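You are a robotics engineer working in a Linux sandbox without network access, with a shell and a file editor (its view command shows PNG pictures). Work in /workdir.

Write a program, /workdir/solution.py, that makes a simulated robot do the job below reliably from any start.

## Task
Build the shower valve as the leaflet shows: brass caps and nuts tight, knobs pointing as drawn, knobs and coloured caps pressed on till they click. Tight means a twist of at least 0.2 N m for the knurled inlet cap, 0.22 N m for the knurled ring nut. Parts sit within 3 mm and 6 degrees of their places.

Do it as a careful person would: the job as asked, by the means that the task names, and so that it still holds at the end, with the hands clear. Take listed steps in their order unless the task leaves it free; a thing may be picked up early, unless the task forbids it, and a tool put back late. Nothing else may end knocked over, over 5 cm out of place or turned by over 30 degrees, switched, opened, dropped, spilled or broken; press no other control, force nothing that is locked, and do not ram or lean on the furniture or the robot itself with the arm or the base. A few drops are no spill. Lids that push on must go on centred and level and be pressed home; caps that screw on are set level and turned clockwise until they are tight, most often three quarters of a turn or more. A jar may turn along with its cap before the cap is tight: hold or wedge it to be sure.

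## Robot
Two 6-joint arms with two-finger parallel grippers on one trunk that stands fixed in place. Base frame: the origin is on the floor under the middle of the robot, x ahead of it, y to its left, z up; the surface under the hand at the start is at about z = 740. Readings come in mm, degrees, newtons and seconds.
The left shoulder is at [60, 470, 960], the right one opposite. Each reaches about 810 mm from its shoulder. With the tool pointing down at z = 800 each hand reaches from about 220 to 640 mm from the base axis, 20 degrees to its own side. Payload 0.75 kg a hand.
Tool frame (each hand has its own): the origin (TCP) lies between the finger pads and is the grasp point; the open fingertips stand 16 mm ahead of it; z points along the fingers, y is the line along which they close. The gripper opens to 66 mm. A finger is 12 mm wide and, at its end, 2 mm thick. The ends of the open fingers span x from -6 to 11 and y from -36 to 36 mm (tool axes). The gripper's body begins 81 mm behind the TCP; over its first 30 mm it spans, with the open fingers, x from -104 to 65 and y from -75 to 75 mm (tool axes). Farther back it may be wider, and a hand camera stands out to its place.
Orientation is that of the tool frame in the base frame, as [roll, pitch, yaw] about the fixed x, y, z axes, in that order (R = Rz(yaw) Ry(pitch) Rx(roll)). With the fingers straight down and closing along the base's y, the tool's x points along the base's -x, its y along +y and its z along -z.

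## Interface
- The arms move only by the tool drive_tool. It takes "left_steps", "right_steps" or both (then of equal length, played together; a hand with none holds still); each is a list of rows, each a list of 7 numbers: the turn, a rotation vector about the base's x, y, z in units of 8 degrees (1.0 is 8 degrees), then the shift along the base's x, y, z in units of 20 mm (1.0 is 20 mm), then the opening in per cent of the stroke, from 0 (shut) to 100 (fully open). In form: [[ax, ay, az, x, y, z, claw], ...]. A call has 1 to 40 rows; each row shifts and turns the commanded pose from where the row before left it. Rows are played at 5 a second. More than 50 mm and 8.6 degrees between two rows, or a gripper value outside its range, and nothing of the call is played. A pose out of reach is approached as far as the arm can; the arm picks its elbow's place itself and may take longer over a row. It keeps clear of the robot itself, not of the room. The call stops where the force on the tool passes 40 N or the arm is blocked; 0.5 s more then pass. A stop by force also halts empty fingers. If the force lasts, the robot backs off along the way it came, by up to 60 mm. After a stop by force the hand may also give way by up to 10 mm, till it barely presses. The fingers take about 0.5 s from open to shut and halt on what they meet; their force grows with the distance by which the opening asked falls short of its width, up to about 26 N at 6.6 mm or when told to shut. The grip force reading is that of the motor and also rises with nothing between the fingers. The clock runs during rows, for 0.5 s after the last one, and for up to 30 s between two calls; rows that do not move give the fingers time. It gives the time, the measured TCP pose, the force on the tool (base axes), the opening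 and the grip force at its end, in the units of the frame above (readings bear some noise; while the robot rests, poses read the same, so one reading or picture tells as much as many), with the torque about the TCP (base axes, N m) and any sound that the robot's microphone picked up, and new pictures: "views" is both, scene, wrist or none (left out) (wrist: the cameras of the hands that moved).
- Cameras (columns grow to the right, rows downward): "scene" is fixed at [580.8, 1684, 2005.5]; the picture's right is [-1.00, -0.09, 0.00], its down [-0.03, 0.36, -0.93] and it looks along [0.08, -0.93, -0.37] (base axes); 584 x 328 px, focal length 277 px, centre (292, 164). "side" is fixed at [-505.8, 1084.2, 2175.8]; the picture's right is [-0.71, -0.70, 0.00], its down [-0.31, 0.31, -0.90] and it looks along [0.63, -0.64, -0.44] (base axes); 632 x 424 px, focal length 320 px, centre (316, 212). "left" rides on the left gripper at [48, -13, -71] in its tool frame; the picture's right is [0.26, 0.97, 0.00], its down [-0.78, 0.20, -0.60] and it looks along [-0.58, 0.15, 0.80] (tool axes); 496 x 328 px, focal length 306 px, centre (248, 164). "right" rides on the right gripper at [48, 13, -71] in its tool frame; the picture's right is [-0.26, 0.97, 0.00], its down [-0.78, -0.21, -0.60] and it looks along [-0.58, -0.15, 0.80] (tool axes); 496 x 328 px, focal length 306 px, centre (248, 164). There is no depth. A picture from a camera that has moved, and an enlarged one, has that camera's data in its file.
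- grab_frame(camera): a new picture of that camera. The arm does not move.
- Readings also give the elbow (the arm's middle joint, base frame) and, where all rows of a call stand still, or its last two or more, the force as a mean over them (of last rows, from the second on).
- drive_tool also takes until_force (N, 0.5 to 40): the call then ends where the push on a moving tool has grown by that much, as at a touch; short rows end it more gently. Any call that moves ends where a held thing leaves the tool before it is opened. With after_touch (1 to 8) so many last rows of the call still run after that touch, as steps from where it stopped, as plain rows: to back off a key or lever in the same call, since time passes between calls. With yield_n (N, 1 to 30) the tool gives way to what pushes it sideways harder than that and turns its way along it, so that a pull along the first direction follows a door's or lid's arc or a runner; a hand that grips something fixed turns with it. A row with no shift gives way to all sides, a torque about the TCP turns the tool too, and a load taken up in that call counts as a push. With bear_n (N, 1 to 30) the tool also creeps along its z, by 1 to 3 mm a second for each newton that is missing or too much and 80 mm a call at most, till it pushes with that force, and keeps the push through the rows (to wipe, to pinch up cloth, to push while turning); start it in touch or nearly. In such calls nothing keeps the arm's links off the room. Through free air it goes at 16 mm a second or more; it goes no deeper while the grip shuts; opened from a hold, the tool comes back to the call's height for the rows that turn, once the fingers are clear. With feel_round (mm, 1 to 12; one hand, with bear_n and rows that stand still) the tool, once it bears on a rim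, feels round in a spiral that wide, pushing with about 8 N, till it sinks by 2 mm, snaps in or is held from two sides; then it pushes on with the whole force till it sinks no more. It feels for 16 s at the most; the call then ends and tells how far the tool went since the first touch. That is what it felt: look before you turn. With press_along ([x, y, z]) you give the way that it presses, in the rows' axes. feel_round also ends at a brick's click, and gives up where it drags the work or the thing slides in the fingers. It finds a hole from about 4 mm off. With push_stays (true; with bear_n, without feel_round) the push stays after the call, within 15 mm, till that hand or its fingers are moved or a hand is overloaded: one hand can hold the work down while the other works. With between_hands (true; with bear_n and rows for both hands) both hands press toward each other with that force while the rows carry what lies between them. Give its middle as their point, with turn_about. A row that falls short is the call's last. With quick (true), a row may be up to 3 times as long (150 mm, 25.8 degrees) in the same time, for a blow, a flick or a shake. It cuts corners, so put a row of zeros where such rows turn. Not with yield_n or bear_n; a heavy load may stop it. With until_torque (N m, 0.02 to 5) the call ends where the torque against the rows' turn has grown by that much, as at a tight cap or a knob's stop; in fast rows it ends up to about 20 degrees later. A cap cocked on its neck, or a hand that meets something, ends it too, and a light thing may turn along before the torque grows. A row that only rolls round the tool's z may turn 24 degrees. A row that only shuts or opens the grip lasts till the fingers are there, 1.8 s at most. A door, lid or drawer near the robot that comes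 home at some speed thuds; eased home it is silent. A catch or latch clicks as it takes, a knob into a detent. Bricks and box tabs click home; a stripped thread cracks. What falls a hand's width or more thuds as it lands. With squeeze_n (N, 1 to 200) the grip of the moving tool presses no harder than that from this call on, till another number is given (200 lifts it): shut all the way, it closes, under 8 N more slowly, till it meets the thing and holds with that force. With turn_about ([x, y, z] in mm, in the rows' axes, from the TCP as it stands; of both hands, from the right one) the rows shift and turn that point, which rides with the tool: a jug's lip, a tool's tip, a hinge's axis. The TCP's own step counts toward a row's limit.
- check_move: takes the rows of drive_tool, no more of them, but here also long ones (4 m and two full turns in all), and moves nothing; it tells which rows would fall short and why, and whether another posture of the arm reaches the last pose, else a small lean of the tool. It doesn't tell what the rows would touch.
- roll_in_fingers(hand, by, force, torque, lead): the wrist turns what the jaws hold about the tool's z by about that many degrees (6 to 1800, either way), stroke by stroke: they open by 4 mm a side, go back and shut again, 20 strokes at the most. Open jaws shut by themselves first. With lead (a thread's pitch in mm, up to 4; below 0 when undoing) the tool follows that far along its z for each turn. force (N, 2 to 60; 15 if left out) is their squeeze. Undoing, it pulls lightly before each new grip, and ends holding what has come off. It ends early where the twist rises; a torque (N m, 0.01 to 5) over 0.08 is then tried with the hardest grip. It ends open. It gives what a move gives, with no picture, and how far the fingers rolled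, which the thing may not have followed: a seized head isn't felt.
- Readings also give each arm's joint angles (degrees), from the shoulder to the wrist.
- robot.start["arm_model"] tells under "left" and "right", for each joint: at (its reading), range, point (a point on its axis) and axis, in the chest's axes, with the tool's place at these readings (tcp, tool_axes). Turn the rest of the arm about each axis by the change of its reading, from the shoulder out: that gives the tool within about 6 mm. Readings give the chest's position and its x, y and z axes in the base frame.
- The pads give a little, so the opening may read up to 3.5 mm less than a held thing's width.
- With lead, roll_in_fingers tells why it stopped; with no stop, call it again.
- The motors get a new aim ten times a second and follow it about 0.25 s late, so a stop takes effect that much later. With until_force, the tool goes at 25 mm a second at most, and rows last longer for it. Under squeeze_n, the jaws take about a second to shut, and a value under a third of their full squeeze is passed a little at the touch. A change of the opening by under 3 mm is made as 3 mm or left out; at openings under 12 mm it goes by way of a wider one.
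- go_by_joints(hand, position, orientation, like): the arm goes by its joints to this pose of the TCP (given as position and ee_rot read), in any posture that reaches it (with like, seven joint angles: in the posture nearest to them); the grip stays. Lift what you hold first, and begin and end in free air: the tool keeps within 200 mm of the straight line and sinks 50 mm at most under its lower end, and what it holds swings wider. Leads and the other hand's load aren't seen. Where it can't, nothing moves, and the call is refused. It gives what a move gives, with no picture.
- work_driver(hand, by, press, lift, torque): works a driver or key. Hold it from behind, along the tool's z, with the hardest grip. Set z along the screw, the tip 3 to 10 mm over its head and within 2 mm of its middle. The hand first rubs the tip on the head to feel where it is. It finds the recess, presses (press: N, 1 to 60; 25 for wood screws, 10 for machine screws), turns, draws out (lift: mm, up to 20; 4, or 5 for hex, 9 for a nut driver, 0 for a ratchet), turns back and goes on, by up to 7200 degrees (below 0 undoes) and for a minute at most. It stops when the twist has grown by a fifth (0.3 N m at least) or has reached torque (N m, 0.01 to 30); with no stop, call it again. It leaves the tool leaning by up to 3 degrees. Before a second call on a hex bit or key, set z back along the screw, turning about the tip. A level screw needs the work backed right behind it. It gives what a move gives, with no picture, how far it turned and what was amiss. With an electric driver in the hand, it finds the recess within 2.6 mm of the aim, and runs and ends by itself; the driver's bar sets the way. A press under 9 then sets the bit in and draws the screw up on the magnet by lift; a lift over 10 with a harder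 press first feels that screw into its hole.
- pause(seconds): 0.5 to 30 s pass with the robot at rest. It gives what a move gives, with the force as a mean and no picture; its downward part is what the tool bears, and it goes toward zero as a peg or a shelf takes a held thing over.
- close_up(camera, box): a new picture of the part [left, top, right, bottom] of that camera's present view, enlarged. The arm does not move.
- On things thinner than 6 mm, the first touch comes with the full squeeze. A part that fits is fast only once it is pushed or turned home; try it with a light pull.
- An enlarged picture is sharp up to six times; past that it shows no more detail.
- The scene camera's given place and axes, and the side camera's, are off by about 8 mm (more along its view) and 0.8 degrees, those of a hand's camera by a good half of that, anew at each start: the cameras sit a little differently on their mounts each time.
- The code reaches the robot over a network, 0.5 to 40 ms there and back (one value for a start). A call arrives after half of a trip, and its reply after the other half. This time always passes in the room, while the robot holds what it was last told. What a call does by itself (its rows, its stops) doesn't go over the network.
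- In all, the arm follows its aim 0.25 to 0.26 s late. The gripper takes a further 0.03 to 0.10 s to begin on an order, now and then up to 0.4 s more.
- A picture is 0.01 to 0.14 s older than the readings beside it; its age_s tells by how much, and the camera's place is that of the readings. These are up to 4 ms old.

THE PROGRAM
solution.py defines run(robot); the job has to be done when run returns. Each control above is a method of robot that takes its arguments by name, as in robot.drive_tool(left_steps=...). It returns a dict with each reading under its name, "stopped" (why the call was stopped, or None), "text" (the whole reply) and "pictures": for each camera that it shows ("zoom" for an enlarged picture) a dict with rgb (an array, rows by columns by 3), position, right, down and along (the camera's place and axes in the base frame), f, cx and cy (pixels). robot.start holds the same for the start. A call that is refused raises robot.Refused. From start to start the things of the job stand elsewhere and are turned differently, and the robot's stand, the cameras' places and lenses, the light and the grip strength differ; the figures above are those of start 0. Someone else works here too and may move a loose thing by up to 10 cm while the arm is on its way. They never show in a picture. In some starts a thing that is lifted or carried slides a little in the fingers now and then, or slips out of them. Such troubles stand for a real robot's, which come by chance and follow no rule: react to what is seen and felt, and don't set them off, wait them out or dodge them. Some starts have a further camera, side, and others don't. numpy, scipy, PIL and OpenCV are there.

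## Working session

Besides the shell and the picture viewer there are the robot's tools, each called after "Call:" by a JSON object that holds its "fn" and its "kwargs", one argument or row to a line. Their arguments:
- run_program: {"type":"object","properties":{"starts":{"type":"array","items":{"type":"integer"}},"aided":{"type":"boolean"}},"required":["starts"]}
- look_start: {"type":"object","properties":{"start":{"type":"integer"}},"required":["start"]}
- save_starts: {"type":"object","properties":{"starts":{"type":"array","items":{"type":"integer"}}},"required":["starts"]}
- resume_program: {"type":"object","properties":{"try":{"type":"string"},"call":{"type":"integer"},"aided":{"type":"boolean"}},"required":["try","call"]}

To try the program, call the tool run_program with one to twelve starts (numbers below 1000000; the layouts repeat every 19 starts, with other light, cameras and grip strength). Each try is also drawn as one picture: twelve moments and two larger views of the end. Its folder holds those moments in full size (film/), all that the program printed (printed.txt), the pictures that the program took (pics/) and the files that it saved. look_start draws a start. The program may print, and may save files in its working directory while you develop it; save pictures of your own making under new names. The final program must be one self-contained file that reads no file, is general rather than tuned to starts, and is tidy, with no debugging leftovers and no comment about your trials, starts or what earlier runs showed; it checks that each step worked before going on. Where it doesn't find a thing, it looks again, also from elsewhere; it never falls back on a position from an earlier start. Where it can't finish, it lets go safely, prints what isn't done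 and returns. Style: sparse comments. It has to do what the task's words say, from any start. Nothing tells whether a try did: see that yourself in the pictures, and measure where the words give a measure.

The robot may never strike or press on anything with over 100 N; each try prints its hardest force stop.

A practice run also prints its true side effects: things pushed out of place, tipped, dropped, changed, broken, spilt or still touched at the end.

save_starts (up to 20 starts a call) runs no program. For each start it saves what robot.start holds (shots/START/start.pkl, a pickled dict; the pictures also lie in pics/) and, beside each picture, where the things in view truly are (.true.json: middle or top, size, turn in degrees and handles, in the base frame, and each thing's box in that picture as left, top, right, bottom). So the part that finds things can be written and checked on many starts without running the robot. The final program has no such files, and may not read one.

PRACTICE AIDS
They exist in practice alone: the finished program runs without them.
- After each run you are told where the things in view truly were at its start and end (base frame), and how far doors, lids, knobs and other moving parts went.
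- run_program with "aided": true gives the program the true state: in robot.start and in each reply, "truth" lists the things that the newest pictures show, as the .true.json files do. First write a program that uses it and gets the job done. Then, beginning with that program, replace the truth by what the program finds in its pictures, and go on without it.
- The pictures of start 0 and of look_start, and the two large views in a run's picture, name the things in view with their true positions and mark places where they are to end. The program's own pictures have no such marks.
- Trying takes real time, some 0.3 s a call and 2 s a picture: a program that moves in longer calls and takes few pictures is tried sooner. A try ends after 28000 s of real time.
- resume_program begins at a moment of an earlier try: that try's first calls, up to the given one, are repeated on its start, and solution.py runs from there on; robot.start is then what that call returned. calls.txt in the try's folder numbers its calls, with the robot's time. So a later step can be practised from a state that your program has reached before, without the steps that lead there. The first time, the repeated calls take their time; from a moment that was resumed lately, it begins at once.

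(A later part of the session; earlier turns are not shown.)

Call:
{"fn": "run_program", "kwargs": {
  "starts": [95,96,97,98,99,100,101,102],
  "aided": true
}}

```text
start 95: the program ran to its end; ended at 1641 s after 1158 calls; force stops 0; side effects: none; picture: runs/026_start95/film.png
truly, at the start (base frame, mm): shower valve body middle [539.0, 18.0, 770.0], turned -92.0 degrees; check valve insert middle [612.0, 268.0, 760.0], turned -109.0 degrees; chrome sleeve middle [545.0, -147.0, 768.0], turned -163.0 degrees; chrome sleeve middle [495.0, -403.0, 770.0], turned -62.0 degrees; thermostat cartridge middle [494.0, 434.0, 780.0], turned -14.0 degrees; flow cartridge middle [569.0, 376.0, 780.0], turned -69.0 degrees; stop ring middle [586.0, 438.0, 753.0], turned 95.0 degrees; cover plate middle [573.0, -285.0, 760.0], turned -90.0 degrees; knurled inlet cap middle [627.0, 192.0, 754.0], turned -141.0 degrees; knurled inlet cap middle [551.0, 187.0, 756.0], turned 146.0 degrees; knurled ring nut middle [463.0, 189.0, 753.0], turned -31.0 degrees; knurled ring nut middle [375.0, 443.0, 756.0], turned 85.0 degrees; temperature knob middle [500.0, -255.0, 764.0], turned -99.0 degrees; lever knob middle [386.0, -305.0, 764.0], turned -125.0 degrees; valve parts board middle [480.0, 325.0, 744.0], turned -90.0 degrees; valve trim board middle [483.0, -285.0, 748.0], turned -90.0 degrees
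truly, at the end (base frame, mm): shower valve body middle [369.0, -14.0, 770.0], turned -88.0 degrees; chrome sleeve middle [365.0, -53.0, 797.0], turned -162.0 degrees; check valve insert middle [368.0, -117.0, 778.0], turned 63.0 degrees; chrome sleeve middle [362.0, 23.0, 797.0], turned -8.0 degrees; thermostat cartridge middle [363.0, 23.0, 807.0], turned -88.0 degrees; flow cartridge middle [366.0, -53.0, 807.0], turned -91.0 degrees; cover plate middle [363.0, -16.0, 792.0], turned -88.0 degrees; knurled inlet cap middle [368.0, -116.0, 782.0], turned 54.0 degrees; knurled inlet cap middle [360.0, 87.0, 782.0], turned 144.0 degrees; knurled ring nut middle [366.0, -52.0, 800.0], turned 23.0 degrees; knurled ring nut middle [363.0, 24.0, 800.0], turned 50.0 degrees; temperature knob middle [361.0, 23.0, 837.0], turned -87.0 degrees; lever knob middle [355.0, -53.0, 837.0], turned -89.0 degrees; index cap middle [363.0, 23.0, 853.0], turned -40.0 degrees; index cap middle [366.0, -53.0, 853.0], turned -127.0 degrees; valve parts board middle [480.0, 325.0, 744.0], turned -90.0 degrees
16 steps 1641 s

start 96: the program ran to its end; ended at 1448 s after 978 calls; force stops 0; side effects: none; picture: runs/026_start96/film.png
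truly, at the start (base frame, mm): shower valve body middle [465.0, -25.0, 770.0], turned 76.0 degrees; check valve insert middle [412.0, 201.0, 760.0], turned -62.0 degrees; chrome sleeve middle [330.0, -223.0, 770.0], turned 28.0 degrees; check valve insert middle [329.0, 164.0, 760.0], turned -58.0 degrees; chrome sleeve middle [364.0, -467.0, 770.0], turned -83.0 degrees; thermostat cartridge middle [449.0, 289.0, 780.0], turned 9.0 degrees; flow cartridge middle [505.0, 272.0, 780.0], turned -90.0 degrees; stop ring middle [416.0, 141.0, 750.0], turned 105.0 degrees; cover plate middle [503.0, -342.0, 760.0], turned -90.0 degrees; knurled inlet cap middle [306.0, 232.0, 760.0], turned -103.0 degrees; knurled inlet cap middle [480.0, 191.0, 760.0], turned -113.0 degrees; knurled ring nut middle [300.0, 331.0, 756.0], turned 176.0 degrees; knurled ring nut middle [519.0, 332.0, 756.0], turned 122.0 degrees; temperature knob middle [459.0, -463.0, 764.0], turned -168.0 degrees; lever knob middle [400.0, -350.0, 764.0], turned -130.0 degrees; index cap middle [486.0, -219.0, 755.0], turned 93.0 degrees
truly, at the end (base frame, mm): shower valve body middle [369.0, -120.0, 770.0], turned 13.0 degrees; check valve insert middle [271.0, -147.0, 778.0], turned -107.0 degrees; chrome sleeve middle [406.0, -116.0, 797.0], turned 20.0 degrees; check valve insert middle [469.0, -102.0, 778.0], turned -45.0 degrees; chrome sleeve middle [333.0, -133.0, 797.0], turned -29.0 degrees; thermostat cartridge middle [333.0, -133.0, 807.0], turned 13.0 degrees; flow cartridge middle [407.0, -116.0, 807.0], turned 13.0 degrees; cover plate middle [370.0, -124.0, 792.0], turned 13.0 degrees; knurled inlet cap middle [271.0, -147.0, 782.0], turned -156.0 degrees; knurled inlet cap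 middle [470.0, -101.0, 782.0], turned -136.0 degrees; knurled ring nut middle [333.0, -133.0, 800.0], turned 111.0 degrees; knurled ring nut middle [407.0, -116.0, 800.0], turned 48.0 degrees; temperature knob middle [334.0, -136.0, 837.0], turned 14.0 degrees; lever knob middle [410.0, -127.0, 837.0], turned 13.0 degrees; index cap middle [333.0, -133.0, 853.0], turned 120.0 degrees; index cap middle [407.0, -116.0, 853.0], turned 27.0 degrees
16 steps 1448 s

start 97: the program ran to its end; ended at 1433 s after 976 calls; force stops 0; side effects: none; picture: runs/026_start97/film.png
truly, at the start (base frame, mm): shower valve body middle [487.0, 45.0, 770.0], turned -58.0 degrees; check valve insert middle [552.0, 452.0, 760.0], turned -146.0 degrees; chrome sleeve middle [433.0, -351.0, 770.0], turned -117.0 degrees; check valve insert middle [518.0, 295.0, 760.0], turned 159.0 degrees; chrome sleeve middle [308.0, -303.0, 770.0], turned -92.0 degrees; thermostat cartridge middle [380.0, 303.0, 780.0], turned 103.0 degrees; flow cartridge middle [492.0, 472.0, 780.0], turned -24.0 degrees; stop ring middle [425.0, 503.0, 753.0], turned 146.0 degrees; cover plate middle [504.0, -234.0, 760.0], turned -87.0 degrees; knurled inlet cap middle [445.0, 334.0, 760.0], turned 80.0 degrees; knurled inlet cap middle [578.0, 358.0, 754.0], turned -98.0 degrees; knurled ring nut middle [311.0, 263.0, 756.0], turned 83.0 degrees; knurled ring nut middle [371.0, 365.0, 756.0], turned -46.0 degrees; temperature knob middle [296.0, -185.0, 764.0], turned -169.0 degrees; lever knob middle [382.0, -233.0, 764.0], turned -74.0 degrees; index cap middle [364.0, -139.0, 755.0], turned -67.0 degrees
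truly, at the end (base frame, mm): shower valve body middle [359.0, -21.0, 770.0], turned -15.0 degrees; chrome sleeve middle [321.0, -16.0, 797.0], turned -77.0 degrees; chrome sleeve middle [394.0, -36.0, 797.0], turned -81.0 degrees; thermostat cartridge middle [321.0, -15.0, 807.0], turned -10.0 degrees; flow cartridge middle [395.0, -35.0, 807.0], turned -16.0 degrees; cover plate middle [359.0, -26.0, 792.0], turned -15.0 degrees; knurled inlet cap middle [259.0, 1.0, 782.0], turned 97.0 degrees; knurled inlet cap middle [456.0, -52.0, 782.0], turned 27.0 degrees; knurled ring nut middle [321.0, -15.0, 800.0], turned 128.0 degrees; knurled ring nut middle [394.0, -35.0, 800.0], turned -19.0 degrees; temperature knob middle [320.0, -18.0, 837.0], turned -17.0 degrees; lever knob middle [392.0, -45.0, 837.0], turned -14.0 degrees; index cap middle [321.0, -15.0, 853.0], turned -65.0 degrees; index cap middle [395.0, -35.0, 853.0], turned -138.0 degrees; valve parts board middle [420.0, 382.0, 744.0], turned -91.0 degrees; valve trim board middle [414.0, -238.0, 748.0], turned -87.0 degrees
16 steps 1433 s

start 98: the program ran to its end; ended at 1552 s after 1066 calls; force stops 0; side effects: none; picture: runs/026_start98/film.png
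truly, at the start (base frame, mm): shower valve body middle [480.0, 37.0, 770.0], turned -82.0 degrees; check valve insert middle [593.0, 301.0, 760.0], turned 95.0 degrees; chrome sleeve middle [415.0, -397.0, 770.0], turned -163.0 degrees; check valve insert middle [476.0, 372.0, 760.0], turned 26.0 degrees; chrome sleeve middle [600.0, -171.0, 767.0], turned 7.0 degrees; thermostat cartridge middle [427.0, 355.0, 780.0], turned -95.0 degrees; flow cartridge middle [533.0, 292.0, 780.0], turned -101.0 degrees; stop ring middle [342.0, 371.0, 752.0], turned -164.0 degrees; cover plate middle [558.0, -302.0, 760.0], turned -95.0 degrees; knurled inlet cap middle [577.0, 231.0, 760.0], turned -166.0 degrees; knurled inlet cap middle [422.0, 203.0, 760.0], turned 145.0 degrees; knurled ring nut middle [395.0, 295.0, 756.0], turned 27.0 degrees; knurled ring nut middle [495.0, 453.0, 755.0], turned -101.0 degrees; temperature knob middle [476.0, -229.0, 764.0], turned -124.0 degrees; lever knob middle [362.0, -291.0, 764.0], turned -16.0 degrees; index cap middle [336.0, -174.0, 749.0], turned 107.0 degrees
truly, at the end (base frame, mm): shower valve body middle [415.0, -66.0, 770.0], turned -20.0 degrees; chrome sleeve middle [377.0, -58.0, 797.0], turned -125.0 degrees; check valve insert middle [317.0, -36.0, 778.0], turned 64.0 degrees; chrome sleeve middle [449.0, -83.0, 797.0], turned 8.0 degrees; thermostat cartridge middle [378.0, -57.0, 807.0], turned -19.0 degrees; flow cartridge middle [449.0, -82.0, 807.0], turned -20.0 degrees; cover plate middle [412.0, -71.0, 792.0], turned -19.0 degrees; knurled inlet cap middle [317.0, -36.0, 782.0], turned -118.0 degrees; knurled inlet cap middle [509.0, -104.0, 782.0], turned 165.0 degrees; knurled ring nut middle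 [377.0, -57.0, 800.0], turned 74.0 degrees; knurled ring nut middle [449.0, -83.0, 800.0], turned -155.0 degrees; temperature knob middle [377.0, -59.0, 837.0], turned -20.0 degrees; lever knob middle [446.0, -92.0, 837.0], turned -18.0 degrees; index cap middle [336.0, -174.0, 749.0], turned 107.0 degrees; valve trim board middle [468.0, -294.0, 748.0], turned -95.0 degrees; valve parts board middle [480.0, 325.0, 744.0], turned -90.0 degrees
15 steps 1552 s

start 99: the program ran to its end; ended at 1624 s after 1089 calls; force stops 0; side effects: none; picture: runs/026_start99/film.png
truly, at the start (base frame, mm): shower valve body middle [480.0, -9.0, 770.0], turned 127.0 degrees; chrome sleeve middle [431.0, -214.0, 770.0], turned -73.0 degrees; check valve insert middle [527.0, 381.0, 760.0], turned 164.0 degrees; chrome sleeve middle [551.0, -200.0, 767.0], turned -49.0 degrees; thermostat cartridge middle [515.0, 325.0, 780.0], turned -12.0 degrees; flow cartridge middle [306.0, 169.0, 780.0], turned -5.0 degrees; cover plate middle [520.0, -335.0, 760.0], turned -90.0 degrees; knurled inlet cap middle [313.0, 256.0, 760.0], turned 125.0 degrees; knurled inlet cap middle [558.0, 241.0, 756.0], turned 160.0 degrees; knurled ring nut middle [343.0, 328.0, 756.0], turned -69.0 degrees; knurled ring nut middle [373.0, 399.0, 753.0], turned -79.0 degrees; temperature knob middle [361.0, -274.0, 764.0], turned 83.0 degrees; lever knob middle [310.0, -375.0, 764.0], turned -146.0 degrees; valve parts board middle [410.0, 263.0, 744.0], turned -89.0 degrees; blue plug middle [622.0, 391.0, 754.0], turned -90.0 degrees; green plug middle [624.0, 349.0, 754.0], turned -90.0 degrees
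truly, at the end (base frame, mm): shower valve body middle [372.0, -127.0, 770.0], turned -172.0 degrees; chrome sleeve middle [409.0, -118.0, 797.0], turned -61.0 degrees; chrome sleeve middle [333.0, -128.0, 797.0], turned -41.0 degrees; thermostat cartridge middle [409.0, -117.0, 807.0], turned -172.0 degrees; flow cartridge middle [334.0, -127.0, 807.0], turned -169.0 degrees; stop ring middle [410.0, -117.0, 823.0], turned 70.0 degrees; cover plate middle [371.0, -123.0, 792.0], turned -172.0 degrees; knurled inlet cap middle [473.0, -108.0, 782.0], turned 59.0 degrees; knurled inlet cap middle [271.0, -137.0, 782.0], turned 63.0 degrees; knurled ring nut middle [409.0, -117.0, 800.0], turned -126.0 degrees; knurled ring nut middle [334.0, -127.0, 800.0], turned -144.0 degrees; temperature knob middle [409.0, -114.0, 837.0], turned -171.0 degrees; lever knob middle [333.0, -117.0, 837.0], turned -171.0 degrees; index cap middle [409.0, -117.0, 853.0], turned 62.0 degrees; index cap middle [334.0, -127.0, 853.0], turned 105.0 degrees; valve trim board middle [430.0, -332.0, 748.0], turned -90.0 degrees
16 steps 1624 s

start 100: the program ran to its end; ended at 676 s after 440 calls; force stops 0; side effects: none; picture: runs/026_start100/film.png
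truly, at the start (base frame, mm): shower valve body middle [413.0, -16.0, 770.0], turned -27.0 degrees; check valve insert middle [273.0, 390.0, 747.0], turned -89.0 degrees; chrome sleeve middle [450.0, -198.0, 768.0], turned -56.0 degrees; check valve insert middle [342.0, 228.0, 760.0], turned -147.0 degrees; chrome sleeve middle [397.0, -306.0, 770.0], turned -176.0 degrees; thermostat cartridge middle [554.0, 380.0, 780.0], turned -88.0 degrees; flow cartridge middle [561.0, 273.0, 780.0], turned 1.0 degrees; stop ring middle [533.0, 152.0, 753.0], turned 127.0 degrees; cover plate middle [507.0, -330.0, 760.0], turned -85.0 degrees; knurled inlet cap middle [383.0, 154.0, 760.0], turned -50.0 degrees; knurled inlet cap middle [273.0, 267.0, 754.0], turned -178.0 degrees; knurled ring nut middle [445.0, 354.0, 756.0], turned -88.0 degrees; knurled ring nut middle [316.0, 179.0, 756.0], turned -85.0 degrees; temperature knob middle [331.0, -265.0, 764.0], turned -85.0 degrees; lever knob middle [329.0, -346.0, 764.0], turned -85.0 degrees; valve parts board middle [430.0, 275.0, 744.0], turned -90.0 degrees
truly, at the end (base frame, mm): shower valve body middle [318.0, 3.0, 770.0], turned 66.0 degrees; check valve insert middle [364.0, 95.0, 778.0], turned 29.0 degrees; chrome sleeve middle [450.0, -198.0, 768.0], turned -56.0 degrees; chrome sleeve middle [397.0, -306.0, 770.0], turned -176.0 degrees; thermostat cartridge middle [554.0, 380.0, 780.0], turned -88.0 degrees; flow cartridge middle [561.0, 273.0, 780.0], turned 1.0 degrees; stop ring middle [533.0, 152.0, 753.0], turned 127.0 degrees; cover plate middle [507.0, -330.0, 760.0], turned -85.0 degrees; knurled inlet cap middle [281.0, -92.0, 782.0], turned -76.0 degrees; knurled inlet cap middle [273.0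, 267.0, 754.0], turned -178.0 degrees; knurled ring nut middle [445.0, 354.0, 756.0], turned -88.0 degrees; knurled ring nut middle [316.0, 179.0, 756.0], turned -85.0 degrees; temperature knob middle [331.0, -265.0, 764.0], turned -85.0 degrees; lever knob middle [329.0, -346.0, 764.0], turned -85.0 degrees; valve parts board middle [430.0, 275.0, 744.0], turned -90.0 degrees; valve trim board middle [418.0, -338.0, 748.0], turned -85.0 degrees
3 steps 676 s

start 101: the program ran to its end; ended at 1868 s after 1379 calls; force stops 1, the hardest at 40 N; side effects: none; picture: runs/026_start101/film.png
truly, at the start (base frame, mm): shower valve body middle [493.0, 65.0, 770.0], turned -119.0 degrees; chrome sleeve middle [465.0, -122.0, 770.0], turned -162.0 degrees; chrome sleeve middle [431.0, -245.0, 770.0], turned -89.0 degrees; thermostat cartridge middle [554.0, 375.0, 780.0], turned 93.0 degrees; flow cartridge middle [468.0, 201.0, 755.0], turned -18.0 degrees; stop ring middle [449.0, 383.0, 753.0], turned -145.0 degrees; cover plate middle [521.0, -244.0, 760.0], turned -89.0 degrees; knurled inlet cap middle [398.0, 321.0, 760.0], turned -112.0 degrees; knurled inlet cap middle [574.0, 511.0, 758.0], turned -25.0 degrees; knurled ring nut middle [384.0, 498.0, 756.0], turned 137.0 degrees; knurled ring nut middle [561.0, 258.0, 753.0], turned -173.0 degrees; temperature knob middle [546.0, -125.0, 764.0], turned -12.0 degrees; lever knob middle [343.0, -246.0, 764.0], turned -89.0 degrees; index cap middle [439.0, -345.0, 755.0], turned 72.0 degrees; valve parts board middle [430.0, 383.0, 744.0], turned -88.0 degrees; green plug middle [624.0, 407.0, 754.0], turned -90.0 degrees
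truly, at the end (base frame, mm): shower valve body middle [397.0, -43.0, 770.0], turned -175.0 degrees; chrome sleeve middle [434.0, -36.0, 797.0], turned -157.0 degrees; chrome sleeve middle [358.0, -43.0, 797.0], turned -73.0 degrees; thermostat cartridge middle [435.0, -36.0, 807.0], turned -175.0 degrees; flow cartridge middle [449.0, 210.0, 754.0], turned -33.0 degrees; stop ring middle [435.0, -36.0, 823.0], turned 150.0 degrees; cover plate middle [396.0, -40.0, 792.0], turned -175.0 degrees; knurled inlet cap middle [498.0, -30.0, 782.0], turned -171.0 degrees; knurled inlet cap middle [295.0, -47.0, 782.0], turned 86.0 degrees; knurled ring nut middle [434.0, -36.0, 800.0], turned 52.0 degrees; knurled ring nut middle [359.0, -42.0, 800.0], turned 144.0 degrees; temperature knob middle [434.0, -34.0, 837.0], turned -175.0 degrees; lever knob middle [355.0, -33.0, 824.0], turned -163.0 degrees; index cap middle [439.0, -345.0, 755.0], turned 72.0 degrees; valve trim board middle [431.0, -245.0, 748.0], turned -89.0 degrees; valve parts board middle [430.0, 383.0, 744.0], turned -88.0 degrees
13 steps 1868 s

start 102: the program ran to its end; ended at 627 s after 411 calls; force stops 0; side effects: none; picture: runs/026_start102/film.png
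truly, at the start (base frame, mm): shower valve body middle [437.0, -52.0, 770.0], turned -36.0 degrees; check valve insert middle [392.0, 267.0, 760.0], turned -4.0 degrees; chrome sleeve middle [434.0, -464.0, 770.0], turned 6.0 degrees; chrome sleeve middle [416.0, -319.0, 770.0], turned 50.0 degrees; thermostat cartridge middle [470.0, 385.0, 780.0], turned 137.0 degrees; flow cartridge middle [415.0, 155.0, 780.0], turned 77.0 degrees; stop ring middle [554.0, 305.0, 753.0], turned -32.0 degrees; cover plate middle [517.0, -364.0, 760.0], turned -90.0 degrees; knurled inlet cap middle [360.0, 127.0, 754.0], turned 10.0 degrees; knurled inlet cap middle [484.0, 268.0, 760.0], turned 12.0 degrees; knurled ring nut middle [335.0, 352.0, 756.0], turned 44.0 degrees; knurled ring nut middle [311.0, 283.0, 756.0], turned 36.0 degrees; temperature knob middle [295.0, -258.0, 764.0], turned -169.0 degrees; lever knob middle [338.0, -364.0, 764.0], turned -90.0 degrees; index cap middle [375.0, -419.0, 755.0], turned 83.0 degrees; index cap middle [399.0, -259.0, 755.0], turned 139.0 degrees
truly, at the end (base frame, mm): shower valve body middle [359.0, 18.0, 770.0], turned 37.0 degrees; check valve insert middle [279.0, -47.0, 778.0], turned 62.0 degrees; chrome sleeve middle [434.0, -464.0, 770.0], turned 6.0 degrees; check valve insert middle [268.0, 184.0, 747.0], turned 93.0 degrees; chrome sleeve middle [416.0, -319.0, 770.0], turned 50.0 degrees; thermostat cartridge middle [470.0, 385.0, 780.0], turned 137.0 degrees; flow cartridge middle [415.0, 155.0, 780.0], turned 77.0 degrees; stop ring middle [554.0, 305.0, 753.0], turned -32.0 degrees; cover plate middle [517.0, -364.0, 760.0], turned -90.0 degrees; knurled inlet cap middle [360.0, 127.0, 754.0], turned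 10.0 degrees; knurled inlet cap middle [484.0, 268.0, 760.0], turned 12.0 degrees; knurled ring nut middle [335.0, 352.0, 756.0], turned 44.0 degrees; knurled ring nut middle [311.0, 283.0, 756.0], turned 36.0 degrees; temperature knob middle [295.0, -258.0, 764.0], turned -169.0 degrees; lever knob middle [338.0, -364.0, 764.0], turned -90.0 degrees; index cap middle [399.0, -259.0, 755.0], turned 139.0 degrees
1 steps 627 s
```

```bash
cd /workdir; ls; ls dev dev/src; wc -l dev/src/*; tail -3 /tmp/mon.txt
```

```text
dev
pics
runs
shots
solution.py
start0
dev:
__pycache__
ed.py
exp.py
fit.py
geo_body.py
geo_body2.py
geo_finger.py
geo_parts.py
hooks.py
kin.py
layouts.py
lg
lib0.py
load.py
mont.py
off.py
rundet
runins
sfm0.py
sfm1.py
sm.py
src
t_best.py
t_bias.py
t_cal.py
t_col.py
t_crop.py
t_det.py
t_edge.py
t_ins.py
t_map.py
t_mos.py
t_see.py
t_shift.py
t_tmp.py

dev/src:
a_kin.py
b_arm.py
c_view.py
d_shape.py
e_things.py
ee_search.py
f_calib.py
g_bench.py
h_plan.py
i_job.py
  125 dev/src/a_kin.py
  239 dev/src/b_arm.py
  136 dev/src/c_view.py
  282 dev/src/d_shape.py
  154 dev/src/e_things.py
  160 dev/src/ee_search.py
  115 dev/src/f_calib.py
  216 dev/src/g_bench.py
  210 dev/src/h_plan.py
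  386 dev/src/i_job.py
 2023 total
00:12:48 Mem: 3984 366 3212 13 643 3618 0.33 0.23 0.31 2/128 7585 1
00:13:18 Mem: 3984 370 3215 13 636 3614 0.20 0.20 0.29 1/128 7592 1
00:13:48 Mem: 3984 364 3314 13 543 3620 0.12 0.18 0.28 2/128 7599 1
```

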